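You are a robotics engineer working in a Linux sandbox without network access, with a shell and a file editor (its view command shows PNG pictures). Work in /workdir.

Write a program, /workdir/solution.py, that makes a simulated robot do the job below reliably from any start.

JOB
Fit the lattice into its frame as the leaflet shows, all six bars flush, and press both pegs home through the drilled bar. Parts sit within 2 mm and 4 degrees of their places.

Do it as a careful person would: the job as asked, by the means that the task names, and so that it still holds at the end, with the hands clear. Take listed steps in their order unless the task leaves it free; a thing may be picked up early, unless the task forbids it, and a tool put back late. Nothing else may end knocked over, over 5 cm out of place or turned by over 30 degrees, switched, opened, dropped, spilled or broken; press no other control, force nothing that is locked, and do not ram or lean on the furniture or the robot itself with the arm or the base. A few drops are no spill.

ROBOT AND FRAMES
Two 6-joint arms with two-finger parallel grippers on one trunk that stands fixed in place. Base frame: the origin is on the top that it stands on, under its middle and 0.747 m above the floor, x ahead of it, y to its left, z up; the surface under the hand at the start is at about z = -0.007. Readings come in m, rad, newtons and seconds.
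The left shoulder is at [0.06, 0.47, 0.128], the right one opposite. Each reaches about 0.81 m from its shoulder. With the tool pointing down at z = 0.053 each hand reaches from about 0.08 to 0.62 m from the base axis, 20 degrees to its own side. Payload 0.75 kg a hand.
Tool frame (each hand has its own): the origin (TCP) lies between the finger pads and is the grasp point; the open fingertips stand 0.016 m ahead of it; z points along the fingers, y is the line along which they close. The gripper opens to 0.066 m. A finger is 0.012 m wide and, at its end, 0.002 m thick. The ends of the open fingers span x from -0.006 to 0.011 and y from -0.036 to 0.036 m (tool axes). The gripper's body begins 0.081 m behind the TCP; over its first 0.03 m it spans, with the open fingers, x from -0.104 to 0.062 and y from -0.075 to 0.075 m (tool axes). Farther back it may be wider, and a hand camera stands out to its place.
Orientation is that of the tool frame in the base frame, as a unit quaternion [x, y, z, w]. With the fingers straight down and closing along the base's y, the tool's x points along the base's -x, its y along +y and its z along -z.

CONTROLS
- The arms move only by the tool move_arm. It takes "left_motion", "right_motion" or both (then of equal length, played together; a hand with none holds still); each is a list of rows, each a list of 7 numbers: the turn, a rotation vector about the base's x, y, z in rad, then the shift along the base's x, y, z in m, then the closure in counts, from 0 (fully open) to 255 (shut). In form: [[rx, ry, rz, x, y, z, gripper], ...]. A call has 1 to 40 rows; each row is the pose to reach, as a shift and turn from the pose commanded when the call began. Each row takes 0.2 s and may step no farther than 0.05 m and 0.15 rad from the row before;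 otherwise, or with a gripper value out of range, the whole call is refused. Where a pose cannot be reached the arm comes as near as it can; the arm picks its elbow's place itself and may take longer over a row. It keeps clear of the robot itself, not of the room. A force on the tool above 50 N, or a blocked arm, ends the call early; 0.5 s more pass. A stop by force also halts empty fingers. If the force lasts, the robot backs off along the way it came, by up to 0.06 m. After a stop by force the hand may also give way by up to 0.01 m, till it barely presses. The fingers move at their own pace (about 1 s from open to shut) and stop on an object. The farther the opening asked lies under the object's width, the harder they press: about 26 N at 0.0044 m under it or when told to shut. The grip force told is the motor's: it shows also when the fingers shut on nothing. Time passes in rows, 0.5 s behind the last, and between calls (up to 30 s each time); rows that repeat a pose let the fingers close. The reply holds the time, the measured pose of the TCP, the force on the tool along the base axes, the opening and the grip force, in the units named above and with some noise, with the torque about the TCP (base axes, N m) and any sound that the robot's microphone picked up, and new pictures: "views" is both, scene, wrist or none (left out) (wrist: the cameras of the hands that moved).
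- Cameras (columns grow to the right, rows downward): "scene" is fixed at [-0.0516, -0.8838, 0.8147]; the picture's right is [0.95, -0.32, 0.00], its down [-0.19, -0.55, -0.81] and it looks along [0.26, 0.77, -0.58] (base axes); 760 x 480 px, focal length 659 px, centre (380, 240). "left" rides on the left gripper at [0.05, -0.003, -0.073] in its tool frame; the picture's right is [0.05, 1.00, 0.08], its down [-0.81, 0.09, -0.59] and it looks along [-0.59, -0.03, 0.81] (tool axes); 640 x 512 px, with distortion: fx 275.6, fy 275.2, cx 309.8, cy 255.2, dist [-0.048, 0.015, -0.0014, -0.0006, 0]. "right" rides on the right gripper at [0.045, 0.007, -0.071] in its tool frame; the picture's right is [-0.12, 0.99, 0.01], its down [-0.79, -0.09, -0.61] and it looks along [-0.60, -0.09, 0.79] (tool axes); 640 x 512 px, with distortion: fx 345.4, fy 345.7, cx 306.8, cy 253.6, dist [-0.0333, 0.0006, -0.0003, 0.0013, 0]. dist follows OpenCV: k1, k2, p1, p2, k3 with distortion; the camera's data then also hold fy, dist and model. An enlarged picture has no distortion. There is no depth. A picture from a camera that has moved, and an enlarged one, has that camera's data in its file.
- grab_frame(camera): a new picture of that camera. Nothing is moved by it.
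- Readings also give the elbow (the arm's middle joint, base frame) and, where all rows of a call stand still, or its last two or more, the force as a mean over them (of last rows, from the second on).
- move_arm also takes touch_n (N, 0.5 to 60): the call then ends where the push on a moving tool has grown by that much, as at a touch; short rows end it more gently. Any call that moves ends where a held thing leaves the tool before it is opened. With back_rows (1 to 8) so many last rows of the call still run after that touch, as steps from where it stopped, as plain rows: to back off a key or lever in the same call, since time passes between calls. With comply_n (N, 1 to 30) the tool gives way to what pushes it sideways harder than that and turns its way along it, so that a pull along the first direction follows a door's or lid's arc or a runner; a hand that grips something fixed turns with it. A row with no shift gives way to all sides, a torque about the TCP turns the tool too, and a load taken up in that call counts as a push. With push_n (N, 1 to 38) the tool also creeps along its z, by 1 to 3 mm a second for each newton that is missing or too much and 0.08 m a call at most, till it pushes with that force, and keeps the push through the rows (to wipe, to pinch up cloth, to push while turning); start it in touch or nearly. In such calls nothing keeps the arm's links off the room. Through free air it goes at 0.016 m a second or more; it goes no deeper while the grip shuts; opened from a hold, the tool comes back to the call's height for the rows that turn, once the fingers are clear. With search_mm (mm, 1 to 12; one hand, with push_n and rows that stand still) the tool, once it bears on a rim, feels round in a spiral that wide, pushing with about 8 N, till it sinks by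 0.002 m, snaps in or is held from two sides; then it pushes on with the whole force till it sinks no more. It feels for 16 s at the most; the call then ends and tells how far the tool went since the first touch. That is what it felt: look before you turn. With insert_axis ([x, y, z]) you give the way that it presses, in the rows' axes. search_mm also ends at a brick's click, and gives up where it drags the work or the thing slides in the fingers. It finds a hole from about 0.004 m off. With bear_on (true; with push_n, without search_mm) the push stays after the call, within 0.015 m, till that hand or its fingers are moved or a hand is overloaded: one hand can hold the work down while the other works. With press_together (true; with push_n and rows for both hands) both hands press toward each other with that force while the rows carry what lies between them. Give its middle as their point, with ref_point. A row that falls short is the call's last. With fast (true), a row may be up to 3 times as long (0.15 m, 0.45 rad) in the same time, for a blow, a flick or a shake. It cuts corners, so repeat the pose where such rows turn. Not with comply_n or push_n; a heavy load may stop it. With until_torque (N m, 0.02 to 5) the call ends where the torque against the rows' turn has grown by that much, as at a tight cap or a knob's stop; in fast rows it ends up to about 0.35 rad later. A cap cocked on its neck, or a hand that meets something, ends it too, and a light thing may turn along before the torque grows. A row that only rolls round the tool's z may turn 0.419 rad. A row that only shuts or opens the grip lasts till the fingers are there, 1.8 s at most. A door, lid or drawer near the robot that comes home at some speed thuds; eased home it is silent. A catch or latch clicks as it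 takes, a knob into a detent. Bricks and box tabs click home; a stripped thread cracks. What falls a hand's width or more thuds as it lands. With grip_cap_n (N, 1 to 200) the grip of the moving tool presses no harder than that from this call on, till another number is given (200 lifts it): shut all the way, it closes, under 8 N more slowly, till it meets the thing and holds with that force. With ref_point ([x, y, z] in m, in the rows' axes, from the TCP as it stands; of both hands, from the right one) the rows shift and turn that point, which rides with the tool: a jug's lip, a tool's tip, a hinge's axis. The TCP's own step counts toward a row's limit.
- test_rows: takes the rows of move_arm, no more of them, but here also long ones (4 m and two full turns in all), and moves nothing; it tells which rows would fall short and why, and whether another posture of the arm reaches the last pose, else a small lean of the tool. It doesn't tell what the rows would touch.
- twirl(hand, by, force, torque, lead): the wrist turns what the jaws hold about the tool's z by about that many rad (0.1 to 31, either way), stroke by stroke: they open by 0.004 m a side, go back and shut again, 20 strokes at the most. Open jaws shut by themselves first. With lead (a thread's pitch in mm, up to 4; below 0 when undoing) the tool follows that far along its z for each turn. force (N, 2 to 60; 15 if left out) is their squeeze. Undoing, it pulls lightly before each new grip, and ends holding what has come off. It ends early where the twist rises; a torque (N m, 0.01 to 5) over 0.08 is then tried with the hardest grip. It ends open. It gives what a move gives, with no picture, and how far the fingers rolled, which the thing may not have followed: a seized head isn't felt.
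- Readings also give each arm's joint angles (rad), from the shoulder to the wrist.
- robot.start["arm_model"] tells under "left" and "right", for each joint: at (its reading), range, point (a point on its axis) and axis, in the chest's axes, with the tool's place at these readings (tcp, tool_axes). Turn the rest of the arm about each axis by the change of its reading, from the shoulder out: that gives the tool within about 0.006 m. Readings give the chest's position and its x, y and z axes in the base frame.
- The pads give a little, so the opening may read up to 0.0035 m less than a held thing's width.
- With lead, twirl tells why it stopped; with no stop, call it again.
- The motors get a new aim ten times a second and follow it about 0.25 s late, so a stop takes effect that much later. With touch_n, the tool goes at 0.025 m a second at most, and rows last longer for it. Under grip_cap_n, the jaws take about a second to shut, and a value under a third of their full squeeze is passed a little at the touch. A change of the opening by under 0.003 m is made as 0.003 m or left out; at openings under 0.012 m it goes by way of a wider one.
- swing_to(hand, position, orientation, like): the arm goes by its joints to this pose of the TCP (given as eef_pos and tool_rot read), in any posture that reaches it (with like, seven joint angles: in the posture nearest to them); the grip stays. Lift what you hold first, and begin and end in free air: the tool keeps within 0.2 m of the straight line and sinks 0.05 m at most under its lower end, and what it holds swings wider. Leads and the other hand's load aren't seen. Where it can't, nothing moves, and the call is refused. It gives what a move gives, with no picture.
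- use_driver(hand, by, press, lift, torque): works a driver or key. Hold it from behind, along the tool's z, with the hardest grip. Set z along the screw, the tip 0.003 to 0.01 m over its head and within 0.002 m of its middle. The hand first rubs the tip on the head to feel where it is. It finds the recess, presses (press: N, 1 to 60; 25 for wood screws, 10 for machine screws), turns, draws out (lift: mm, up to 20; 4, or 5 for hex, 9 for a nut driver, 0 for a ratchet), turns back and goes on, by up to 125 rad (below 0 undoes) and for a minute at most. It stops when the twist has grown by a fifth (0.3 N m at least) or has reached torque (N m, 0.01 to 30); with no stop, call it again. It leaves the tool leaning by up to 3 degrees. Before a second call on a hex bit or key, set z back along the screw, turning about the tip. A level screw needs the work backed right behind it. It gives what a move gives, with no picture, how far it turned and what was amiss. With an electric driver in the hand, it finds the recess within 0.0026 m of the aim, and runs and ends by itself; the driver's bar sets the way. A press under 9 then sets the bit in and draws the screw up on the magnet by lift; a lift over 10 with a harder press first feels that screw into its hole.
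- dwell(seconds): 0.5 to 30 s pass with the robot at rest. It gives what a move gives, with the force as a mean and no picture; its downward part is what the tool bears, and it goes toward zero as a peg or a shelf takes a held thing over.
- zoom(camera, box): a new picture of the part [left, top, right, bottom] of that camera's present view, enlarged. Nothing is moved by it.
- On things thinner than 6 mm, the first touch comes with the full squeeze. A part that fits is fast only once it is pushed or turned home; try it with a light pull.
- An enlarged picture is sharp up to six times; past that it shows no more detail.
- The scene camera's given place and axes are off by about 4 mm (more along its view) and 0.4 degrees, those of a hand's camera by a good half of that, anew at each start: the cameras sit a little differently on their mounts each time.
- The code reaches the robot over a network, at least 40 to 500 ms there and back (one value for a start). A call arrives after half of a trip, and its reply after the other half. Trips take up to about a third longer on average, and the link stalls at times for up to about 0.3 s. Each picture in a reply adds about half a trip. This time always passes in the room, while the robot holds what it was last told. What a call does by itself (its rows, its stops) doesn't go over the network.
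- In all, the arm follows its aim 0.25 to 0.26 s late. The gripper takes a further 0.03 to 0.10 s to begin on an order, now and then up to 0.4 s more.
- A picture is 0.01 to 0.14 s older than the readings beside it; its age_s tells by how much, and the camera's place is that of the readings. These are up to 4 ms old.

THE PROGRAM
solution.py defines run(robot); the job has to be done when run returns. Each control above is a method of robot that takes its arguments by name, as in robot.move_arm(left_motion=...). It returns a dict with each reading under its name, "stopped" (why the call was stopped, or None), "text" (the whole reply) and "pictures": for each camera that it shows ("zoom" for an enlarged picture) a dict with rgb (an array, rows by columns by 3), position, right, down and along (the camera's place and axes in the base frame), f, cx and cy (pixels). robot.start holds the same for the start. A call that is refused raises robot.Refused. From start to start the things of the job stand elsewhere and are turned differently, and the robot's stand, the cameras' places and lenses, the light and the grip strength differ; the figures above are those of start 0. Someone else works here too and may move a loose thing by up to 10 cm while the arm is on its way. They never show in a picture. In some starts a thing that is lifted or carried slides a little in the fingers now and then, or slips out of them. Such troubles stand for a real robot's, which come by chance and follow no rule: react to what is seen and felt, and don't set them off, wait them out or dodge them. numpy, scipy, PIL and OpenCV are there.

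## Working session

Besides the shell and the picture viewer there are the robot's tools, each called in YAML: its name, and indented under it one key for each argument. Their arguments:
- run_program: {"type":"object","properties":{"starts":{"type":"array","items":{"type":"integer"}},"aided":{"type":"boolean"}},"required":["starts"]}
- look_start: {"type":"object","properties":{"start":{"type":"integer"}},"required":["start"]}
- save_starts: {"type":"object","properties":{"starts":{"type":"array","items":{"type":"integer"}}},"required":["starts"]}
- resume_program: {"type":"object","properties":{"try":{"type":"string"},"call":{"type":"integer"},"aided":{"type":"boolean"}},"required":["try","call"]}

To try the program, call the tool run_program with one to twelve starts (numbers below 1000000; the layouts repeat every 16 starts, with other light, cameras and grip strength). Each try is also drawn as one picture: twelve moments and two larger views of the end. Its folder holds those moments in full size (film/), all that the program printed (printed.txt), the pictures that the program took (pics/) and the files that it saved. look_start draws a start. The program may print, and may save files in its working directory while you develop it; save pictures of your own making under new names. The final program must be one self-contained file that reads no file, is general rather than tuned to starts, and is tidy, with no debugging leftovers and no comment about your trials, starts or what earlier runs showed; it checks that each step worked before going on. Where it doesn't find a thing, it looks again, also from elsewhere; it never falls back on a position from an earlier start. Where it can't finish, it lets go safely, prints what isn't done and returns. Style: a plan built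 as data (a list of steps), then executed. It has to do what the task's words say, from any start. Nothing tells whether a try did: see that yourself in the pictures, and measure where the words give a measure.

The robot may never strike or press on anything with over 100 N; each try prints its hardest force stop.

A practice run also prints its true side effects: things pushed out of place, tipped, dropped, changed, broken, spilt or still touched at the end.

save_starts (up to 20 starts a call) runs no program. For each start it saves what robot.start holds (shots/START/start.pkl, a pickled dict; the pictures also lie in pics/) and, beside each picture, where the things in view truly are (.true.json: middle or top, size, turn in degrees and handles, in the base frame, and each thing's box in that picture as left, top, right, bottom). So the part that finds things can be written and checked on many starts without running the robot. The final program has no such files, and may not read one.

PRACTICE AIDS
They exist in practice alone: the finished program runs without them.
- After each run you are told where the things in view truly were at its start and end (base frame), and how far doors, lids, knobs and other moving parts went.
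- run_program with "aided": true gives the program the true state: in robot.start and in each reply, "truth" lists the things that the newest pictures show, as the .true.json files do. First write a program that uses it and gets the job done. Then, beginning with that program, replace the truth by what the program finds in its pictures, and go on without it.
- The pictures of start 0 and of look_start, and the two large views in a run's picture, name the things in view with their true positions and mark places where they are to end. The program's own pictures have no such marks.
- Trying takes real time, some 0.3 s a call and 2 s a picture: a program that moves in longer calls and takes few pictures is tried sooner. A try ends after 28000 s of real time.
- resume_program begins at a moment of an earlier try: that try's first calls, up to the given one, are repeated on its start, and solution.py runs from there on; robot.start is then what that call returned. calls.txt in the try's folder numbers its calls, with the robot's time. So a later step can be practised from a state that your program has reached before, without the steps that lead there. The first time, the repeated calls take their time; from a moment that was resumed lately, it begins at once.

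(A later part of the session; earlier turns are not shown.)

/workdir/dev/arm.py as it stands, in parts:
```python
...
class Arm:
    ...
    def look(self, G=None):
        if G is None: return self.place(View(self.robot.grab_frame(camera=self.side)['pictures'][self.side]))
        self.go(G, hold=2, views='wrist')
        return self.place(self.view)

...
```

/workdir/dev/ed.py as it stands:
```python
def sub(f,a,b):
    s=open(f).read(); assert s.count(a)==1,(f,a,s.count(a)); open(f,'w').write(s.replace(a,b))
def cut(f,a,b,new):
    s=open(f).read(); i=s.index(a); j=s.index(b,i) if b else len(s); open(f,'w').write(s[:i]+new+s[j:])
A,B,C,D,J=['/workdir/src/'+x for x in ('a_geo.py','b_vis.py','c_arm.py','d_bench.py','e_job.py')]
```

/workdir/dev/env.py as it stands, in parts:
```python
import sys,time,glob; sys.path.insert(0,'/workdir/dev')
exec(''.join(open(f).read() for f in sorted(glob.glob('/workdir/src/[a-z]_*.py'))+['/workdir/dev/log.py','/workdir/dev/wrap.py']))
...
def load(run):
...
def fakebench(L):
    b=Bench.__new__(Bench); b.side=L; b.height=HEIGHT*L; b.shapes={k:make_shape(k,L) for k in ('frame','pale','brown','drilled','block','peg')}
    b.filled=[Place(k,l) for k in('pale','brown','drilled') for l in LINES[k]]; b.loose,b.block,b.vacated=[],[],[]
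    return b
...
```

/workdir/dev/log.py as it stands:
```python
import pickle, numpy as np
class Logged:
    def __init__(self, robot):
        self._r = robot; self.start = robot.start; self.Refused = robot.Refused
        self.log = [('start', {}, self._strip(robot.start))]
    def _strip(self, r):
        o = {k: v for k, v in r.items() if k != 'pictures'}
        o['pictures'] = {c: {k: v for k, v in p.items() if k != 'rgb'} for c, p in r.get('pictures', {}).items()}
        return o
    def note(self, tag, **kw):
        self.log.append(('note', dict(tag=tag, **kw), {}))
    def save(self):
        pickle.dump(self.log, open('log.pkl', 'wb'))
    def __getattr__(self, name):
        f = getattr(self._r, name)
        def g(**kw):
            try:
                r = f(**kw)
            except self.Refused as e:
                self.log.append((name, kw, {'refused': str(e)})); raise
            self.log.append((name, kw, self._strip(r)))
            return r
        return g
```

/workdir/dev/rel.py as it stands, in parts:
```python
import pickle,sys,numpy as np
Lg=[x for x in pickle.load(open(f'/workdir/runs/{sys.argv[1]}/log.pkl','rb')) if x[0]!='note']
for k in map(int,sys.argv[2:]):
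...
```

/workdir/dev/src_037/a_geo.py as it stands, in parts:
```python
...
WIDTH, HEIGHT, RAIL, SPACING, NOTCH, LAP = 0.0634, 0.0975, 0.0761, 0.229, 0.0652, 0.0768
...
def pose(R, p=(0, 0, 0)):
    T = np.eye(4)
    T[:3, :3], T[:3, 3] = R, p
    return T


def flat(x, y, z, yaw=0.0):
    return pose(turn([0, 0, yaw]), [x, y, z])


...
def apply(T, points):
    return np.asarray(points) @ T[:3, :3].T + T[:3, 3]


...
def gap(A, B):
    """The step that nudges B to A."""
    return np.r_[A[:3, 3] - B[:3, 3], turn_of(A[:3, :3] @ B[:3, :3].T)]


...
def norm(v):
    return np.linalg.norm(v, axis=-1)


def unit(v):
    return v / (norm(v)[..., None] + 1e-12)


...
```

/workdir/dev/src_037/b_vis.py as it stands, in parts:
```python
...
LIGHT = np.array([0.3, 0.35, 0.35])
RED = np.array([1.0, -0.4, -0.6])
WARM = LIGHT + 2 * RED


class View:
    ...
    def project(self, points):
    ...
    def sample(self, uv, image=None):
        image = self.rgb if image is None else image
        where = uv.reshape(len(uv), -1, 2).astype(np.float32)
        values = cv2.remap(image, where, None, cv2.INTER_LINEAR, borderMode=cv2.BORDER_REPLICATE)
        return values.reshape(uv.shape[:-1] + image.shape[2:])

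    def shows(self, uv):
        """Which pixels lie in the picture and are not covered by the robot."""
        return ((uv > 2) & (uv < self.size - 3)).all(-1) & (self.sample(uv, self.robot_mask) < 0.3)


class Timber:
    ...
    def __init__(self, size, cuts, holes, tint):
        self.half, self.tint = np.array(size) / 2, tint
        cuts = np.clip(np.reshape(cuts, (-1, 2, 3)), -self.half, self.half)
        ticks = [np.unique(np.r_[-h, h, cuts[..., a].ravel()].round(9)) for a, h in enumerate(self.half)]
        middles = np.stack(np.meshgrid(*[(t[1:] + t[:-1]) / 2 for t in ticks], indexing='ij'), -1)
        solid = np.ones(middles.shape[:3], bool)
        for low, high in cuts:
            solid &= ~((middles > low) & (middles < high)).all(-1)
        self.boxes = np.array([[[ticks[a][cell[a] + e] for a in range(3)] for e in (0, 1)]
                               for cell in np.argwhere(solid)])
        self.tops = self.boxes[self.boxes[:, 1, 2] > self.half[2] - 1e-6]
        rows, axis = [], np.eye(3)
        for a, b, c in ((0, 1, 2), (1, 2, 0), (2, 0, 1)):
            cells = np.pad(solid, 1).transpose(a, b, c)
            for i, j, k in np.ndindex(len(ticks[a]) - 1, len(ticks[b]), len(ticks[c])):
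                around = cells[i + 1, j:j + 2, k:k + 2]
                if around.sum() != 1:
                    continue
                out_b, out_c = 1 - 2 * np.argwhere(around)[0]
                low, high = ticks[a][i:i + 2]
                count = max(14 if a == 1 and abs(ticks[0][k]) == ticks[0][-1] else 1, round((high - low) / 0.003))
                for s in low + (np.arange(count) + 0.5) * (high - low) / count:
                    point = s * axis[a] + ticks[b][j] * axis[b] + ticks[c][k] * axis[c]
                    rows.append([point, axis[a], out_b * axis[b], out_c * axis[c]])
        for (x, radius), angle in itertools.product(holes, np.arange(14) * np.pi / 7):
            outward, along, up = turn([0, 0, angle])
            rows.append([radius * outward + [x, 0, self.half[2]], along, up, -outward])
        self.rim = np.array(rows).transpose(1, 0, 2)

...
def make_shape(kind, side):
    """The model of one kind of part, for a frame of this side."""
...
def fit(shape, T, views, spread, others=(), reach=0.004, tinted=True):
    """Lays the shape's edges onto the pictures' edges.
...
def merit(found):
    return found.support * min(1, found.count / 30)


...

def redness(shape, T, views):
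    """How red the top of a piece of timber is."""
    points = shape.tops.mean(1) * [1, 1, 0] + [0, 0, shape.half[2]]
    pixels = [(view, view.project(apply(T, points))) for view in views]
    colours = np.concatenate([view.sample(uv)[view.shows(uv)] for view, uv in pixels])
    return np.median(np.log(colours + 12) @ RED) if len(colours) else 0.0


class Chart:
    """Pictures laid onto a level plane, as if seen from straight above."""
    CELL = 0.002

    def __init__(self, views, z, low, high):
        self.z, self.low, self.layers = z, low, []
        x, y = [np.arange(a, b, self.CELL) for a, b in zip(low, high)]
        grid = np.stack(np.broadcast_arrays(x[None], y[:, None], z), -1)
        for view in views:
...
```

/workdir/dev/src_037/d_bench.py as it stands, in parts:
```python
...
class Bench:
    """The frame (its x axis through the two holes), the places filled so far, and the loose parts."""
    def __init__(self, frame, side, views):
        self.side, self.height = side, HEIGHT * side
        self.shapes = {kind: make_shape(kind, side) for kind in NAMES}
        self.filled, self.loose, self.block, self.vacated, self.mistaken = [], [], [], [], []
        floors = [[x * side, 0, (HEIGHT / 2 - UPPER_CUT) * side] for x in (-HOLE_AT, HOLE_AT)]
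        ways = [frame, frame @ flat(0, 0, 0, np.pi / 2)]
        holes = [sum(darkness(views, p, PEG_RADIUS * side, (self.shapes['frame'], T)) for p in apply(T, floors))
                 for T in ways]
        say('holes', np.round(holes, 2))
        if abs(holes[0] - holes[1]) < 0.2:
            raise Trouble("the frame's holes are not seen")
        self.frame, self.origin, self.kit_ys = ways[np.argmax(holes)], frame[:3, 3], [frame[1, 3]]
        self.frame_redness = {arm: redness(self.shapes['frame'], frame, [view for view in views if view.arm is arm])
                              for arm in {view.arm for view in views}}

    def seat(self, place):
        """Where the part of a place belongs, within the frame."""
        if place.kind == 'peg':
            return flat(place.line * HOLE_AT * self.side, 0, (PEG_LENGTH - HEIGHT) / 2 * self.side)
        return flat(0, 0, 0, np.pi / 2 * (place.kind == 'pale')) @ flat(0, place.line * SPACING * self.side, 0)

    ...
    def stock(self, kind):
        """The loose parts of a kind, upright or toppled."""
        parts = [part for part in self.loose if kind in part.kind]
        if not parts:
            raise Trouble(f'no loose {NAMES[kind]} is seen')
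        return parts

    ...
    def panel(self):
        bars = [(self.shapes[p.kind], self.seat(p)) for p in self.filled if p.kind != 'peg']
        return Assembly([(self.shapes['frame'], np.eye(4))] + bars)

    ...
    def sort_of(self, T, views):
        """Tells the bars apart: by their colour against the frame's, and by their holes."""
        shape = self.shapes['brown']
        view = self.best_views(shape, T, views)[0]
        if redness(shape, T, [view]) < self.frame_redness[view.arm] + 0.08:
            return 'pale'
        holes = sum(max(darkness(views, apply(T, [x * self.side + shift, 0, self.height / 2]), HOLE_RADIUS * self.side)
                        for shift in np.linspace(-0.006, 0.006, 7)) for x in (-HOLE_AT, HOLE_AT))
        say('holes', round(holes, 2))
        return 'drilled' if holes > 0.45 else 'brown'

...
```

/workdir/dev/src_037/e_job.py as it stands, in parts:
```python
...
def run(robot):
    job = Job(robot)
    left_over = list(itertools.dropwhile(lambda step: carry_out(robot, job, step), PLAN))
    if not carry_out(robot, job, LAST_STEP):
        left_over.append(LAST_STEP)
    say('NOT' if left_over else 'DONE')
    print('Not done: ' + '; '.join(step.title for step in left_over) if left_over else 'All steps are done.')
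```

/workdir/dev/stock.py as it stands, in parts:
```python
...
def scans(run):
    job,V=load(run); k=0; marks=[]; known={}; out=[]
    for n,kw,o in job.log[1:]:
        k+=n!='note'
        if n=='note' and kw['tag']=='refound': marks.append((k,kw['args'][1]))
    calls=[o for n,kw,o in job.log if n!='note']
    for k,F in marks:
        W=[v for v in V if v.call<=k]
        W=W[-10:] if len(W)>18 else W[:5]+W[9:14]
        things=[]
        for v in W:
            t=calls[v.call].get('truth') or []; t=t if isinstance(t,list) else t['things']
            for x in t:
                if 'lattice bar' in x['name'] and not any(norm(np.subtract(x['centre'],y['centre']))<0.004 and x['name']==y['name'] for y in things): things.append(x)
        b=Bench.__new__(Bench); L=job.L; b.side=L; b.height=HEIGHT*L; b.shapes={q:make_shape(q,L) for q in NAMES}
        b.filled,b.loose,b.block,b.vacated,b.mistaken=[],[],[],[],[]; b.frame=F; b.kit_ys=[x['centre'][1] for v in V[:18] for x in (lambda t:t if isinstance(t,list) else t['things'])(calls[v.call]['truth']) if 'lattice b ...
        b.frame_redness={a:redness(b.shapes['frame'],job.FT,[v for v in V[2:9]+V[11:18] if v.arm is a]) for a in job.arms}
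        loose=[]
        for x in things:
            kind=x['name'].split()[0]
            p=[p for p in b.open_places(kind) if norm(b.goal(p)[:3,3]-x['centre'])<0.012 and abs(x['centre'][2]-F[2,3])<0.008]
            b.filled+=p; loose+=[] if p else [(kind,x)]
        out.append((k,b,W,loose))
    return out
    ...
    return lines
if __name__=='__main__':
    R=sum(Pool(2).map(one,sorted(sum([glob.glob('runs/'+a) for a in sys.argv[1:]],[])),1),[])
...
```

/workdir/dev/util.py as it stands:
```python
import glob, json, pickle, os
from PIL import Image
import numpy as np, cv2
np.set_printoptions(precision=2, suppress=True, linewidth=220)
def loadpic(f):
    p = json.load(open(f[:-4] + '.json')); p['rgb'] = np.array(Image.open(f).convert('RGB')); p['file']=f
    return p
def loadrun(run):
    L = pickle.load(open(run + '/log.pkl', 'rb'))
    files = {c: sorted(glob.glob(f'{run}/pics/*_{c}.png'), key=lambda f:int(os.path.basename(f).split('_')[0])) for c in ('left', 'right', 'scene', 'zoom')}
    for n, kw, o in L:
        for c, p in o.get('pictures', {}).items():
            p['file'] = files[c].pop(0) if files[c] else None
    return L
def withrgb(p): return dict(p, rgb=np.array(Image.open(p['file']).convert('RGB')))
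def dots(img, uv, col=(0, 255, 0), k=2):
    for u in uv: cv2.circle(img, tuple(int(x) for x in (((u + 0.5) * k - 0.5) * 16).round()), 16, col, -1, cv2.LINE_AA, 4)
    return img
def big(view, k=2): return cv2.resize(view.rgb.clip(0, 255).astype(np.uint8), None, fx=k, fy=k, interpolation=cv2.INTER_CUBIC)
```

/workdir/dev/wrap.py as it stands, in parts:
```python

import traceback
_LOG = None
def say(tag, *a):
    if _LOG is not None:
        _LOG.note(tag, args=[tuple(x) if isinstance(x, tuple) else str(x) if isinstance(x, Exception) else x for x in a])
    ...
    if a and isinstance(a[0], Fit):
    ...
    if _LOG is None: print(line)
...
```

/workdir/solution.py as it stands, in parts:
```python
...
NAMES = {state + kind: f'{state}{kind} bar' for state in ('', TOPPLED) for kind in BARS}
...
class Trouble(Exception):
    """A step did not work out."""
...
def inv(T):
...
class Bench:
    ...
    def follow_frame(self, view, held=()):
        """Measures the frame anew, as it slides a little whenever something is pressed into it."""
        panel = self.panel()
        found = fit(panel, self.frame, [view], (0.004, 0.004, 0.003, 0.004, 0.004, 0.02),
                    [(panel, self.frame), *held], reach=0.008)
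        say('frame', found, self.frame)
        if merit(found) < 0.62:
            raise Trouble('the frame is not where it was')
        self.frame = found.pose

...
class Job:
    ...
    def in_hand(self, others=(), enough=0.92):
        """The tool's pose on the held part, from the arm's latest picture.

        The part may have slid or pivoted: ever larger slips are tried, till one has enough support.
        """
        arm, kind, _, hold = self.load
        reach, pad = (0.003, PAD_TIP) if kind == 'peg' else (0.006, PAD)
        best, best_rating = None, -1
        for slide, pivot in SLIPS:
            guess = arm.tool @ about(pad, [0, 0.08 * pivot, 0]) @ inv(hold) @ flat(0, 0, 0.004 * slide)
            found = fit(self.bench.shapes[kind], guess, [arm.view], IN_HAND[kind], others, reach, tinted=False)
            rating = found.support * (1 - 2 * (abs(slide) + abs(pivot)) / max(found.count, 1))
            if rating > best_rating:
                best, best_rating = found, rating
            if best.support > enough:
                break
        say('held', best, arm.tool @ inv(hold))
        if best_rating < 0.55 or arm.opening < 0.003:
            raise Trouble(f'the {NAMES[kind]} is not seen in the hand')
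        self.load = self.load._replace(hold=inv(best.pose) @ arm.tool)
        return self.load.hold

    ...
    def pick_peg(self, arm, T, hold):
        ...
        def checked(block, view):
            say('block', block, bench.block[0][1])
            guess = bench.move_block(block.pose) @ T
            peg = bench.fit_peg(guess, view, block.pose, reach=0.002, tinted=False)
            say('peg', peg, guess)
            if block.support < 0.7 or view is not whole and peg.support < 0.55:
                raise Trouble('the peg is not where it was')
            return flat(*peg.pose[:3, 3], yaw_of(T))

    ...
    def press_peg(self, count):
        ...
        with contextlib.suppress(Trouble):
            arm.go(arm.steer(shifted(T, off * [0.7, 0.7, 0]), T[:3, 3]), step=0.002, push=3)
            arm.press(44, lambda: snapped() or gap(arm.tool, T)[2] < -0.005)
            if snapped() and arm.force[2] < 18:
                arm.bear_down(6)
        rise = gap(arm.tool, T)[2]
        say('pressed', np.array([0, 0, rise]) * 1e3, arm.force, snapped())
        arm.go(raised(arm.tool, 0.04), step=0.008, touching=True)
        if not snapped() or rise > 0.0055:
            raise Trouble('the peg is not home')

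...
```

```bash
cd /workdir && cat > dev/t28.py <<'EOF'
"""Colours of the true bars, the frame and the table in the near views of all logged starts."""
from env import *
from multiprocessing import Pool
def colour(points,views):
    c=np.concatenate([v.sample(v.project(points))[v.shows(v.project(points))] for v in views])
    return c
def tops(shape,T): return apply(T,shape.tops.mean(1)*[1,1,0]+[0,0,shape.half[2]])
def one(run):
    try: job,V=load(run); L=job.L
    except Exception as e: return []
    calls=[o for n,kw,o in job.log if n!='note']; SH={k:make_shape(k,L) for k in('frame','brown')}; out=[]
    close={a:[v for v in V[2:9]+V[11:18] if v.arm is a] for a in job.arms}
    fc={a:colour(tops(SH['frame'],job.FT),close[a]) for a in job.arms}
    grid=apply(job.FT,[[x*L,y*L,-HEIGHT*L/2] for x in np.linspace(-.25,.25,5) for y in np.linspace(-.25,.25,5)])
    tc={a:colour(grid,close[a]) for a in job.arms}
    for i,v in enumerate(V):
        whole=any(n['tag']=='bar' for n in v.notes) and v.pose[2,3]>0.2
        if not(i<5 or 9<=i<14 or whole): continue
        t=calls[v.call].get('truth') or []; t=t if isinstance(t,list) else t['things']
        for x in t:
            if 'lattice bar' in x['name'] and x['tilt']<5 and unit(v.pose[:3,3]-x['centre'])[2]>0.85 and norm(np.subtract(x['centre'],job.FT[:3,3]))>0.12:
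                c=colour(tops(SH['brown'],flat(*x['centre'],np.radians(x['yaw']))),[v])
                if len(c)>3: out.append((run[5:],v.call,v.arm.name,x['name'].split()[0],c,fc[v.arm],tc[v.arm]))
    return out
if __name__=='__main__':
    runs={}
    for r in sorted(glob.glob('runs/0[23]*')):
        if os.path.exists(r+'/log.pkl'): runs[r.split('start')[1]]=r
    R=sum(Pool(2).map(one,list(runs.values()),1),[])
    pickle.dump(R,open('dev/t28.pkl','wb')); print(len(R),len({r[0] for r in R}))
EOF
time python3 dev/t28.py
cat > dev/t29.py <<'EOF'
import pickle,numpy as np
np.set_printoptions(precision=3,suppress=True,linewidth=200)
R=pickle.load(open('dev/t28.pkl','rb')); pale=np.array([r[3]=='pale' for r in R])
lg=lambda c:np.log(c+12)
def show(name,f):
    v=np.array([f(*r[4:]) for r in R]); p,b=v[pale],v[~pale]
    print(name.ljust(22),'pale',np.percentile(p,[50,90,99,100]),'brown',np.percentile(b,[0,0.3,1,10,50]),'sep %.2f'%((np.median(b)-np.median(p))/(p.std()+b.std())))
    return v
for w in ([1,-.4,-.6],[1,-1,0],[1,0,-1],[0.5,-.5,-.6],[0,-0.4,-0.6]):
    m=lambda c:np.median(lg(c)@w)
    print(w)
    v=show('- frame',lambda c,f,t:m(c)-m(f)); show('raw',lambda c,f,t:m(c)); show('- table',lambda c,f,t:m(c)-m(t)); show('- half frame',lambda c,f,t:m(c)-m(f)/2)
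EOF
python3 dev/t29.py
```

```text
1791 77
[1, -0.4, -0.6]
- frame                pale [-0.088 -0.03   0.051  0.122] brown [-0.091  0.022  0.153  0.211  0.327] sep 2.29
raw                    pale [0.045 0.132 0.217 0.261] brown [0.015 0.23  0.254 0.328 0.48 ] sep 2.11
- table                pale [-0.18  -0.111 -0.075 -0.06 ] brown [-0.162 -0.067  0.063  0.13   0.237] sep 2.26
- half frame           pale [-0.018  0.034  0.083  0.145] brown [-0.038  0.123  0.223  0.276  0.397] sep 2.36
[1, -1, 0]
- frame                pale [-0.054 -0.002  0.077  0.137] brown [-0.042  0.012  0.072  0.136  0.223] sep 2.25
raw                    pale [0.036 0.114 0.178 0.199] brown [0.035 0.145 0.163 0.223 0.331] sep 2.12
- table                pale [-0.094 -0.038 -0.006  0.018] brown [-0.081  0.013  0.047  0.103  0.191] sep 2.35
- half frame           pale [-0.007  0.042  0.086  0.153] brown [-0.003  0.094  0.134  0.19   0.274] sep 2.46
[1, 0, -1]
- frame                pale [-0.109 -0.046  0.035  0.113] brown [-0.127  0.034  0.177  0.25   0.39 ] sep 2.14
raw                    pale [0.05  0.149 0.26  0.309] brown [0.002 0.265 0.292 0.383 0.579] sep 1.97
- table                pale [-0.236 -0.142 -0.1   -0.09 ] brown [-0.239 -0.089  0.041  0.127  0.276] sep 2.04
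- half frame           pale [-0.028  0.035  0.09   0.14 ] brown [-0.059  0.151  0.242  0.321  0.483] sep 2.22
[0.5, -0.5, -0.6]
- frame                pale [-0.107  0.009  0.114  0.206] brown [-0.049  0.183  0.218  0.306  0.457] sep 2.34
raw                    pale [-3.252 -3.107 -2.94  -2.851] brown [-3.257 -3.06  -2.981 -2.845 -2.656] sep 2.20
- table                pale [-0.402 -0.306 -0.204 -0.154] brown [-0.356 -0.138 -0.099 -0.     0.161] sep 2.35
- half frame           pale [-1.677 -1.571 -1.46  -1.379] brown [-1.653 -1.409 -1.359 -1.259 -1.105] sep 2.46
[0, -0.4, -0.6]
- frame                pale [-0.103  0.047  0.172  0.293] brown [-0.013  0.17   0.187  0.313  0.516] sep 2.01
raw                    pale [-5.46  -5.267 -5.07  -4.921] brown [-5.444 -5.306 -5.234 -5.042 -4.803] sep 1.92
- table                pale [-0.539 -0.379 -0.244 -0.182] brown [-0.481 -0.367 -0.308 -0.147  0.064] sep 1.84
- half frame           pale [-2.788 -2.631 -2.477 -2.348] brown [-2.729 -2.545 -2.487 -2.355 -2.15 ] sep 2.13
real	1m55.982s
user	3m42.905s
sys	0m3.975s
```

```bash
cd /workdir && cat > dev/t30.py <<'EOF'
exec(open('dev/t29.py').read().split('for w in')[0])
w=[1,-.4,-.6]; m=lambda c:np.median(lg(c)@w)
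v=show('- frame',lambda c,f,t:m(c)-m(f))
for i in np.argsort(np.where(pale,9,v))[:7].tolist()+np.argsort(np.where(pale,-v,9))[:6].tolist(): r=R[i]; print(r[:4],round(v[i],2),np.median(r[4],0),np.median(r[5],0),np.median(r[6],0))
for w in ([1,-.4,-.6],[0.85,-.5,-.5],[0.75,-.5,-.5],[0.6,-.5,-.5],[0.75,-.7,-.3]):
    print(w)
    for a in (0,0.3,0.5,0.7,1): show('mix %.1f'%a,lambda c,f,t:m(c)-a*m(f)-(1-a)*m(t))
EOF
python3 dev/t30.py
```

```text
- frame                pale [-0.088 -0.03   0.051  0.122] brown [-0.091  0.022  0.153  0.211  0.327] sep 2.29
('028_start33', 73, 'right', 'brown') -0.09 [34.246 29.719 27.09 ] [235.062 191.312 165.447] [129.532 101.629  95.116]
('034_start17', 93, 'right', 'brown') -0.09 [222.926 214.832 222.531] [243.    222.582 211.959] [158.264 145.75  121.953]
('032_start1', 103, 'right', 'brown') 0.02 [29.636 23.316 21.933] [212.391 171.813 161.033] [115.902  92.492  88.771]
('033_start12', 22, 'left', 'brown') 0.02 [36.656 27.096 24.096] [220.457 175.351 163.563] [152.656 120.796  88.269]
('033_start0', 117, 'left', 'brown') 0.03 [36.034 33.693 29.781] [229.537 224.082 205.297] [164.625 157.13  137.18 ]
('029_start49', 89, 'right', 'brown') 0.03 [32.615 25.441 22.098] [223.069 185.512 173.33 ] [136.854 115.025  88.742]
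('029_start47', 14, 'right', 'brown') 0.14 [145.668 117.375  94.188] [211.245 185.913 164.953] [125.779 111.645  99.705]
('020_start21', 22, 'left', 'pale') 0.12 [250.479 209.458 210.135] [251.105 237.812 234.338] [189.93  148.554 127.065]
('029_start46', 39, 'left', 'pale') 0.07 [234.19  215.527 208.514] [254.763 253.896 241.297] [208.707 168.684 148.665]
('038_start109', 22, 'left', 'pale') 0.06 [253.734 231.734 236.473] [254.932 254.    247.844] [222.283 181.486 161.043]
('038_start109', 6, 'left', 'pale') 0.06 [234.355 212.355 217.207] [254.932 254.    247.844] [222.283 181.486 161.043]
('038_start109', 6, 'left', 'pale') 0.06 [235.375 215.    220.091] [254.932 254.    247.844] [222.283 181.486 161.043]
('032_start7', 4, 'left', 'pale') 0.06 [225.667 208.266 210.516] [253.98  253.722 242.812] [198.536 167.855 157.047]
[1, -0.4, -0.6]
mix 0.0                pale [-0.18  -0.111 -0.075 -0.06 ] brown [-0.162 -0.067  0.063  0.13   0.237] sep 2.26
mix 0.3                pale [-0.152 -0.098 -0.062 -0.042] brown [-0.14  -0.039  0.103  0.16   0.261] sep 2.36
mix 0.5                pale [-0.132 -0.084 -0.037 -0.013] brown [-0.126 -0.02   0.126  0.176  0.277] sep 2.37
mix 0.7                pale [-0.113 -0.067 -0.01   0.041] brown [-0.112 -0.001  0.143  0.192  0.296] sep 2.36
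mix 1.0                pale [-0.088 -0.03   0.051  0.122] brown [-0.091  0.022  0.153  0.211  0.327] sep 2.29
[0.85, -0.5, -0.5]
mix 0.0                pale [-0.218 -0.158 -0.107 -0.095] brown [-0.189  0.037  0.053  0.106  0.202] sep 2.52
mix 0.3                pale [-0.175 -0.125 -0.076 -0.062] brown [-0.154  0.083  0.095  0.143  0.239] sep 2.57
mix 0.5                pale [-0.149 -0.098 -0.047 -0.018] brown [-0.13   0.106  0.123  0.169  0.264] sep 2.55
mix 0.7                pale [-0.123 -0.07  -0.001  0.035] brown [-0.106  0.13   0.144  0.195  0.289] sep 2.51
mix 1.0                pale [-0.087 -0.019  0.068  0.124] brown [-0.071  0.163  0.175  0.228  0.331] sep 2.42
[0.75, -0.5, -0.5]
mix 0.0                pale [-0.252 -0.191 -0.13  -0.107] brown [-0.221 -0.006  0.023  0.083  0.189] sep 2.58
mix 0.3                pale [-0.201 -0.145 -0.089 -0.065] brown [-0.173  0.051  0.074  0.134  0.237] sep 2.63
mix 0.5                pale [-0.167 -0.113 -0.049 -0.014] brown [-0.141  0.086  0.106  0.167  0.27 ] sep 2.62
mix 0.7                pale [-0.135 -0.075 -0.005  0.038] brown [-0.109  0.119  0.14   0.196  0.301] sep 2.57
mix 1.0                pale [-0.09  -0.012  0.073  0.124] brown [-0.061  0.168  0.182  0.241  0.35 ] sep 2.47
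[0.6, -0.5, -0.5]
mix 0.0                pale [-0.307 -0.235 -0.163 -0.122] brown [-0.269 -0.068 -0.031  0.041  0.162] sep 2.50
mix 0.3                pale [-0.24  -0.168 -0.102 -0.061] brown [-0.204  0.007  0.04   0.112  0.227] sep 2.56
mix 0.5                pale [-0.197 -0.124 -0.056 -0.005] brown [-0.16   0.057  0.085  0.155  0.271] sep 2.56
mix 0.7                pale [-0.154 -0.075  0.005  0.059] brown [-0.117  0.101  0.128  0.197  0.313] sep 2.52
mix 1.0                pale [-0.093 -0.001  0.085  0.154] brown [-0.052  0.165  0.191  0.258  0.378] sep 2.43
[0.75, -0.7, -0.3]
mix 0.0                pale [-0.226 -0.167 -0.113 -0.082] brown [-0.181 -0.016  0.01   0.076  0.172] sep 2.71
mix 0.3                pale [-0.179 -0.126 -0.075 -0.046] brown [-0.141  0.037  0.052  0.123  0.216] sep 2.74
mix 0.5                pale [-0.148 -0.094 -0.036 -0.008] brown [-0.114  0.068  0.084  0.15   0.244] sep 2.70
mix 0.7                pale [-0.12  -0.06   0.008  0.042] brown [-0.087  0.098  0.114  0.179  0.271] sep 2.64
mix 1.0                pale [-0.078 -0.004  0.085  0.128] brown [-0.046  0.14   0.161  0.221  0.318] sep 2.51
```

```bash
cd /workdir && grep -n 'tops\|redness\|RED\b' src/*; cat > /tmp/e.py <<'EOF'
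import sys; sys.path.insert(0,'/workdir/dev')
from ed import *
cut(B, "def redness(shape, T, views):", "class Chart:", '''def brownness(points, views):
    """How red and dark these points look."""
    pixels = [(view, view.project(points)) for view in views]
    colours = np.concatenate([view.sample(uv)[view.shows(uv)] for view, uv in pixels])
    return np.median(np.log(colours + 12) @ BROWN) if len(colours) else -np.inf


''')
sub(B, "WARM = LIGHT + 2 * RED\n", "WARM = LIGHT + 2 * RED\nBROWN = np.array([0.85, -0.5, -0.5])\n")
sub(B, "        rows, axis = [], np.eye(3)\n", "        self.top_points = self.tops.mean(1) * [1, 1, 0] + [0, 0, self.half[2]]\n        rows, axis = [], np.eye(3)\n")
cut(D, "        self.frame_redness = ", "    def seat(self, place):", '''        table = list(itertools.product(*[np.linspace(-0.25, 0.25, 5) * side] * 2, [-self.height / 2]))
        self.cast = {arm: np.mean([brownness(apply(frame, points), [view for view in views if view.arm is arm])
                                   for points in (table, self.shapes['frame'].top_points)])
                     for arm in {view.arm for view in views}}

''')
sub(D, "by their colour against the frame's, and by their holes", "by their colour against that of the frame and the table, and by their holes")
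sub(D, "if redness(shape, T, [view]) < self.frame_redness[view.arm] + 0.08:", "if brownness(apply(T, shape.top_points), [view]) < self.cast[view.arm] + 0.045:")
sub('/workdir/dev/stock.py', "b.frame_redness={a:redness(b.shapes['frame'],job.FT,[v for v in V[2:9]+V[11:18] if v.arm is a]) for a in job.arms}", "env.say=lambda *a:None; b.cast=Bench(job.FT,L,V[2:9]+V[11:18]).cast")
EOF
python3 /tmp/e.py; diff -r dev/src_037 src; cat > dev/t31.py <<'EOF'
exec(open('dev/t29.py').read().split('for w in')[0])
w=[.85,-.5,-.5]; m=lambda c:np.median(lg(c)@w)
v=show('mix',lambda c,f,t:m(c)-m(f)/2-m(t)/2)
for i in np.argsort(np.where(pale,9,v))[:6].tolist()+np.argsort(np.where(pale,-v,9))[:4].tolist(): r=R[i]; print(r[:4],round(v[i],3),np.median(r[4],0).round())
EOF
python3 dev/t31.py; python3 dev/final.py; (time timeout 560 python3 dev/stock.py '038*' '035*' '031*') 2>&1 | cut -c1-260
```

```text
src/b_vis.py:6:RED = np.array([1.0, -0.4, -0.6])
src/b_vis.py:7:WARM = LIGHT + 2 * RED
src/b_vis.py:69:        self.tops = self.boxes[self.boxes[:, 1, 2] > self.half[2] - 1e-6]
src/b_vis.py:250:def redness(shape, T, views):
src/b_vis.py:252:    points = shape.tops.mean(1) * [1, 1, 0] + [0, 0, shape.half[2]]
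src/b_vis.py:255:    return np.median(np.log(colours + 12) @ RED) if len(colours) else 0.0
src/b_vis.py:285:        for (x0, y0, _), (x1, y1, _) in np.round(shape.tops / self.CELL * 4 + 4 * r + 0.5).astype(int):
src/c_arm.py:174:        """Bears down harder and harder, up to this force, till done() is true or the arm stops."""
src/d_bench.py:53:        self.frame_redness = {arm: redness(self.shapes['frame'], frame, [view for view in views if view.arm is arm])
src/d_bench.py:222:        if redness(shape, T, [view]) < self.frame_redness[view.arm] + 0.08:
diff -r dev/src_037/b_vis.py src/b_vis.py
7a8
> BROWN = np.array([0.85, -0.5, -0.5])
69a71
>         self.top_points = self.tops.mean(1) * [1, 1, 0] + [0, 0, self.half[2]]
250,253c252,254
< def redness(shape, T, views):
<     """How red the top of a piece of timber is."""
<     points = shape.tops.mean(1) * [1, 1, 0] + [0, 0, shape.half[2]]
<     pixels = [(view, view.project(apply(T, points))) for view in views]
---
> def brownness(points, views):
>     """How red and dark these points look."""
>     pixels = [(view, view.project(points)) for view in views]
255c256
<     return np.median(np.log(colours + 12) @ RED) if len(colours) else 0.0
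---
>     return np.median(np.log(colours + 12) @ BROWN) if len(colours) else -np.inf
diff -r dev/src_037/d_bench.py src/d_bench.py
53,54c53,56
<         self.frame_redness = {arm: redness(self.shapes['frame'], frame, [view for view in views if view.arm is arm])
<                               for arm in {view.arm for view in views}}
---
>         table = list(itertools.product(*[np.linspace(-0.25, 0.25, 5) * side] * 2, [-self.height / 2]))
>         self.cast = {arm: np.mean([brownness(apply(frame, points), [view for view in views if view.arm is arm])
>                                    for points in (table, self.shapes['frame'].top_points)])
>                      for arm in {view.arm for view in views}}
219c221
<         """Tells the bars apart: by their colour against the frame's, and by their holes."""
---
>         """Tells the bars apart: by their colour against that of the frame and the table, and by their holes."""
222c224
<         if redness(shape, T, [view]) < self.frame_redness[view.arm] + 0.08:
---
>         if brownness(apply(T, shape.top_points), [view]) < self.cast[view.arm] + 0.045:
mix                    pale [-0.149 -0.098 -0.047 -0.018] brown [-0.13   0.106  0.123  0.169  0.264] sep 2.55
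('034_start17', 93, 'right', 'brown') -0.13 [223. 215. 223.]
('025_start30', 3, 'left', 'brown') 0.094 [255. 207. 187.]
('034_start16', 3, 'left', 'brown') 0.102 [255. 186. 151.]
('028_start41', 75, 'right', 'brown') 0.105 [192. 136. 109.]
('028_start41', 15, 'right', 'brown') 0.109 [182. 130. 103.]
('034_start24', 68, 'right', 'brown') 0.11 [187. 135. 110.]
('029_start50', 22, 'left', 'pale') -0.018 [190. 179. 177.]
('020_start21', 22, 'left', 'pale') -0.025 [250. 209. 210.]
('032_start7', 4, 'left', 'pale') -0.027 [226. 208. 211.]
('035_start79', 6, 'left', 'pale') -0.031 [215. 192. 186.]
1507 lines; long: []
36 of 40
035_start25 44 19s MISS [('pale', [0.281, 0.203, 0.005], 0, [('pale', 1.33)])] FALSE []
035_start25 56 18s MISS [('pale', [0.281, 0.203, 0.005], 0, [('pale', 1.31)])] FALSE []
035_start25 78 17s MISS [('pale', [0.281, 0.202, 0.005], 0, [('pale', 1.3)])] FALSE []
035_start25 90 18s MISS [('pale', [0.281, 0.202, 0.005], 0, [('pale', 1.31)])] FALSE []

real	3m24.246s
user	6m38.256s
sys	0m0.842s
```

```bash
cd /workdir && grep -n -A4 '^def merit' src/b_vis.py; cat > dev/margins.py <<'EOF'
import glob,re,sys,collections,numpy as np
D=collections.defaultdict(list)
for f in sorted(sum([glob.glob(f'runs/{a}/trace.txt') for a in sys.argv[1:]],[])):
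    run=f.split('/')[1].replace('_start',':'); L=[l.split(' ',2) for l in open(f).read().splitlines()]; first=True; plan=''; nb=0
    for i,l in enumerate(L):
        if len(l)<3: continue
        k,tag,rest=l; at=f'{run}@{k}'; nxt=L[i+1][1] if i+1<len(L) else ''; bad='!' if nxt=='TROUBLE' else ''
        num=lambda s:[float(x) for x in re.findall(r'-?\d+\.?\d*',s)]
        if tag=='plan': plan=rest.split()[0]; nb=0
        if tag=='sightings': D['sight4'].append((sorted(num(rest))[-4],at)); D['sightfirst'].append((max(num(rest)[:3]),at))
        elif tag=='holes' and rest[0]=='[': a,b=num(rest); D['frameholes'].append((abs(a-b),at))
        elif tag=='holes': v=float(rest); D['drilled' if v>.45 else '-plain'].append((v if v>.45 else -v,at))
        elif tag in('bar','frame','CHECK','block','refound'): D[tag].append((num(rest)[0],at+bad)); nb+=tag=='block'
        elif tag=='held': D['held peg' if plan=='peg' else 'held bar'].append((num(rest)[0],at+bad))
        elif tag=='peg' and (plan=='press' or nb==2): D['peg '+plan].append((num(rest)[0],at+bad))
        elif tag=='dark': D['-dark'].append((-float(rest),at))
        elif tag=='pressed': D['-rise'].append((-num(rest)[2],at+bad)); D['-force'].append((-num(rest)[5],at))
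        elif tag=='candidate' and rest.startswith('block') and not L[i-1][2].startswith('block'):
            c=[num(x[2]) for x in L[i:i+3] if x[1]=='candidate']; s=sorted([(x[0]+max(x[-2:])/2,min(x[-2:])) for x in c])[::-1]
            if first: D['pegs seen'].append((s[0][1],at))
            if len(s)>1: D['block lead'].append((s[0][0]-s[1][0],at))
            first=False
        elif tag=='candidate' and first and not rest.startswith('block'): D['cand '+rest.split()[0]].append((num(rest)[0],at))
for k,v in D.items():
    v.sort(); print(k.ljust(11),len(v),'med %.2f |'%v[len(v)//2][0],'  '.join('%.2f %s'%x for x in [x for x in v if not(k=='bar' and x[1][-1]=='!')][:5]))
EOF
python3 dev/margins.py '028*' '029*' '03[0-8]*'
```

```text
224:def merit(found):
225-    return found.support * min(1, found.count / 30)
226-
227-
228-def lengthwise(T, span):
sight4      174 med 0.92 | 0.85 030:62@20  0.85 034:17@10  0.86 031:73@10  0.87 029:49@20  0.87 030:58@10
sightfirst  174 med 0.95 | 0.88 034:20@10  0.89 030:62@20  0.89 033:15@20  0.90 032:7@20  0.90 034:17@10
frameholes  87 med 1.15 | 0.96 029:49@20  0.97 032:0@20  0.97 034:17@20  0.98 034:27@20  0.99 031:64@20
refound     221 med 0.93 | 0.80 032:5@133  0.80 032:5@159  0.80 033:0@115  0.80 033:5@135  0.80 033:5@93
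cand pale   264 med 1.20 | 0.96 028:28@20  1.06 029:44@20  1.06 029:44@20  1.10 028:28@20  1.10 028:28@20
-plain      614 med -0.02 | -0.45 034:26@111  -0.42 030:54@163  -0.42 030:54@163  -0.42 033:13@96  -0.42 036:76@98
cand brown  261 med 1.27 | 1.13 035:78@20  1.14 030:56@20  1.14 032:3@20  1.14 033:3@20  1.14 036:78@20
drilled     293 med 1.34 | 0.48 033:8@128  0.49 034:17@92  0.49 036:76@120  0.49 036:76@54  0.64 034:17@20
pegs seen   87 med 1.00 | 0.81 032:1@20  0.85 031:69@20  0.85 032:4@20  0.85 033:13@20  0.89 029:43@20
block lead  220 med 0.62 | 0.01 031:70@99  0.04 030:54@163  0.09 033:6@54  0.15 030:54@91  0.29 032:2@59
bar         1179 med 0.99 | 0.72 035:76@89  0.73 035:76@88  0.77 035:76@82  0.78 031:70@120  0.80 035:75@149
held bar    1023 med 0.96 | 0.76 035:76@87  0.84 029:40@120  0.86 029:40@175  0.88 029:40@45  0.88 029:44@44
frame       1623 med 0.90 | 0.64 029:44@184  0.68 033:5@100  0.70 029:44@28  0.71 030:63@181  0.73 028:35@186
CHECK       899 med 0.97 | 0.68 033:6@241  0.69 030:60@206  0.69 030:63@189  0.72 029:42@181  0.72 029:52@179
block       288 med 0.96 | 0.80 030:57@131  0.80 030:61@129  0.80 030:62@128  0.80 031:70@184  0.81 028:35@166
peg peg     144 med 0.93 | 0.67 028:5@163  0.70 033:3@166  0.74 028:35@166  0.74 031:67@126  0.74 031:69@155
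held peg    298 med 0.97 | 0.62 028:40@183  0.62 028:40@192  0.64 028:40@209  0.64 028:40@222  0.67 028:40@229
-dark       143 med -0.31 | -0.54 033:11@179  -0.54 034:19@192  -0.51 031:69@174  -0.51 035:25@227  -0.49 035:25@259
peg press   143 med 0.80 | 0.53 030:59@154  0.55 033:15@325  0.55 035:76@215  0.58 029:52@171  0.59 034:27@174
-rise       143 med 0.15 | -5.10 028:37@204  -5.10 028:5@233  -4.70 028:33@184  -4.40 028:5@194  -4.20 031:69@214
-force      143 med -17.80 | -29.90 033:5@251  -29.80 031:68@163  -25.10 031:72@265  -23.70 028:5@233  -23.70 031:69@214
```

```bash
cd /workdir && for x in 028_start37:204 028_start5:233 031_start69:214; do r=${x%:*}; k=${x#*:}; echo "== $x"; grep -B9 "^$k pressed" runs/$r/trace.txt | cut -c1-100; done; for x in 031_start70:99 030_start54:163 031_start70:20; do r=${x%:*}; k=${x#*:}; echo "== $x"; grep "^$k candidate block" runs/$r/trace.txt; done; cat dev/truth.py | head -30; python3 - <<'EOF'
import glob,re,pickle,numpy as np
rows=[]
for f in sorted(glob.glob('runs/02[89]*/log.pkl')+glob.glob('runs/03[0-5]*/log.pkl')):
    L=pickle.load(open(f,'rb')); rises=[kw['args'][0][2] for n,kw,o in L if n=='note' and kw['tag']=='pressed']
    last=[o['truth'] for n,kw,o in L if o.get('truth') and o.get('pictures')]
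    if not last or len(rises)<2: continue
    t=last[-1]; fr=[x for x in t if x['name']=='lattice frame']; pg=[x for x in t if x['name']=='dark peg']
    if fr: rows.append((round(max(rises),1),f.split('/')[1],np.round(rises,1).tolist(),[round((p['foot_top_z'][0]-fr[0]['foot_top_z'][0])*1e3) for p in pg]))
rows.sort(reverse=True); [print(r) for r in rows[:12]]
import collections; print(collections.Counter(sum([r[3] for r in rows],[])))
EOF
```

```text
== 028_start37:204
193 bear 40.7 [0.3,-0.9,21.6]
196 plan press left 0.0 0.0
197 frame 0.87/350 [-0.8,-0.2,-0.2,0.6,-0.5,0.2]
197 dark 0.15
197 peg 1.00/15 [-0.3,-0.2,-0.,9.3,-13.8,-0.]
198 frame 0.94/197 [0.6,0.2,-0.2,0.2,1.3,0.8]
199 above [-0.7,-0.1,13.4,-5.3,6.4,0.]
200 above [0.,-0.7,8.2,-4.9,3.8,-0.5]
201 above [0.4,-0.1,5.2,1.4,-0.8,2.]
204 pressed [0.,0.,5.1] [-1.5,1.9,19.6] True
== 028_start5:233
224 frame 0.88/538 [-0.6,0.1,-0.1,1.8,-1.,0.2]
224 dark 0.2
224 peg 0.79/15 [0.2,0.1,4.3,4.5,-0.3,0.]
225 frame 0.87/500 [0.4,0.2,0.2,-0.5,0.,0.2]
226 above [1.3,0.7,12.1,3.2,-5.5,1.4]
227 above [0.9,0.4,7.3,6.4,2.3,2.8]
228 above [-1.,1.4,4.4,10.7,11.6,2.6]
229 above [-0.5,0.1,4.4,4.,9.1,-0.4]
231 bear 50.9 [-0.8,-0.6,15.6]
233 pressed [0.,0.,5.1] [-0.7,-0.9,23.7] True
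== 031_start69:214
205 plan press left 0.0 0.0
206 frame 0.87/551 [-1.1,0.3,-0.3,2.,-0.8,-0.6]
206 dark 0.21
206 peg 0.87/13 [-0.3,-0.3,0.4,13.1,-9.7,-0.]
207 frame 0.92/422 [0.5,0.3,-0.,-0.4,-0.1,0.3]
208 above [0.6,0.2,11.4,1.3,-1.5,4.2]
209 above [-0.5,-0.3,7.7,3.2,4.6,2.3]
210 above [-0.1,-0.9,6.7,0.9,1.4,-2.4]
212 bear 51.1 [-0.8,2.3,16.7]
214 pressed [0.,0.,4.2] [-2.5,4.2,23.7] True
== 031_start70:99
99 candidate block 1.12 [0.32,0.47,0.] [0.,0.]
99 candidate block 1.06 [0.48,-0.57,0.] [0.11,0.07]
99 candidate block 0.98 [0.47,-0.32,0.01] [0.15,0.07]
== 030_start54:163
163 candidate block 1.24 [0.32,0.47,-0.] [0.,0.]
163 candidate block 1.12 [0.48,-0.55,0.01] [0.07,0.15]
163 candidate block 1.07 [0.47,-0.32,0.01] [0.22,0.04]
== 031_start70:20
20 candidate block 1.08 [0.32,0.47,0.] [0.93,1.]
20 candidate block 1.06 [0.48,-0.56,0.01] [0.26,0.44]
20 candidate block 1.0 [0.47,-0.32,0.01] [0.36,0.22]
import sys,glob,pickle,numpy as np
for d in sorted(glob.glob(f'/workdir/runs/{sys.argv[1]}_start*'),key=lambda d:int(d.split('start')[1])):
    Lg=pickle.load(open(d+'/log.pkl','rb')); t=[o['truth'] for n,k,o in Lg if o.get('truth') and o.get('pictures')][-1]
    t=t if isinstance(t,list) else t['things']
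    fr=[x for x in t if x['name']=='lattice frame']
    if fr: print(d.split('start')[1],[(round(np.hypot(*(np.array(x['centre'])-fr[0]['centre'])[:2])*1e3),round((x['centre'][2]-fr[0]['centre'][2])*1e3,1)) for x in t if x['name']=='dark peg'],end='; ')
(np.float64(5.1), '028_start5', [4.4, 5.1], [2, 2])
(np.float64(5.1), '028_start37', [3.9, 5.1], [2, 2])
(np.float64(4.7), '028_start33', [3.5, 4.7], [2, 2])
(np.float64(4.2), '031_start69', [1.3, 4.2], [2, 1])
(np.float64(3.4), '028_start36', [2.4, 3.4], [2, 2])
(np.float64(3.2), '028_start28', [3.0, 3.2], [2, 2])
(np.float64(3.1), '029_start49', [3.1, 1.2], [2, 2])
(np.float64(2.9), '028_start41', [2.9, 1.8], [2, 1])
(np.float64(2.7), '034_start27', [2.7, 1.5], [2, 2])
(np.float64(2.4), '031_start64', [2.4, 0.2], [1, 1])
(np.float64(2.0), '030_start53', [2.0, 1.4], [1, 2])
(np.float64(1.7), '033_start5', [1.7, 0.4], [1, 2])
Counter({2: 112, 1: 26})
```

```bash
cd /workdir && cat > dev/t32.py <<'EOF'
from env import *
rng=np.random.default_rng(0); wrong=[]; right=0
for run in ('029_start44','030_start63','031_start64','028_start35'):
    job,V=load('runs/'+run); b=fakebench(job.L)
    W=[(v,n) for v in V for n in v.notes if n['tag']=='frame']
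    for (v,n),filled in [(x,b.filled) for x in W[-6:]]+[(W[0],[])]*3:
        b2=fakebench(job.L); b2.filled=filled; panel=b2.panel(); F=n['args'][0][0]
        for _ in range(6):
            a=rng.random()*6.3; d=0.012+0.08*rng.random(); G=F@flat(d*np.cos(a),d*np.sin(a),0,rng.normal()*0.05)
            f=fit(panel,G,[v],(0.004,0.004,0.003,0.004,0.004,0.02),[(panel,G)],reach=0.008)
            if norm(gap(f.pose,F)[:3])>0.004: wrong.append(merit(f))
            else: right+=1
print(right,len(wrong),np.percentile(wrong,[50,75,90,95,99,100]),[(t,round(np.mean(np.array(wrong)>t),3)) for t in (.5,.55,.58,.62)])
EOF
python3 dev/t32.py
```

```text
8 208 [0.2  0.33 0.44 0.5  0.68 0.77] [(0.5, np.float64(0.058)), (0.55, np.float64(0.043)), (0.58, np.float64(0.029)), (0.62, np.float64(0.029))]
```

```bash
cd /workdir && cat > /tmp/e.py <<'EOF'
import sys; sys.path.insert(0,'/workdir/dev')
from ed import *
sub(D, "if merit(found) < 0.62:", "if merit(found) < 0.56:")
sub(J, "rise > 0.0055", "rise > 0.008")
sub(J, "peg.support < 0.55", "peg.support < 0.5")
sub(J, '''        if best_rating < 0.55 or arm.opening < 0.003:
            raise Trouble(f'the {NAMES[kind]} is not seen in the hand')
        self.load = self.load._replace(hold=inv(best.pose) @ arm.tool)
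''', '''        if arm.opening < 0.003 or best_rating < (0.3 if kind == 'peg' else 0.55):
            raise Trouble(f'the {NAMES[kind]} is not seen in the hand')
        if best_rating >= 0.55:
            self.load = self.load._replace(hold=inv(best.pose) @ arm.tool)
''')
EOF
python3 /tmp/e.py && python3 dev/final.py && cp -r src dev/src_039 && md5sum solution.py
```

```text
1508 lines; long: []
6bb0513ba71b61f2c4cfd3e0f59c19a7  solution.py
```

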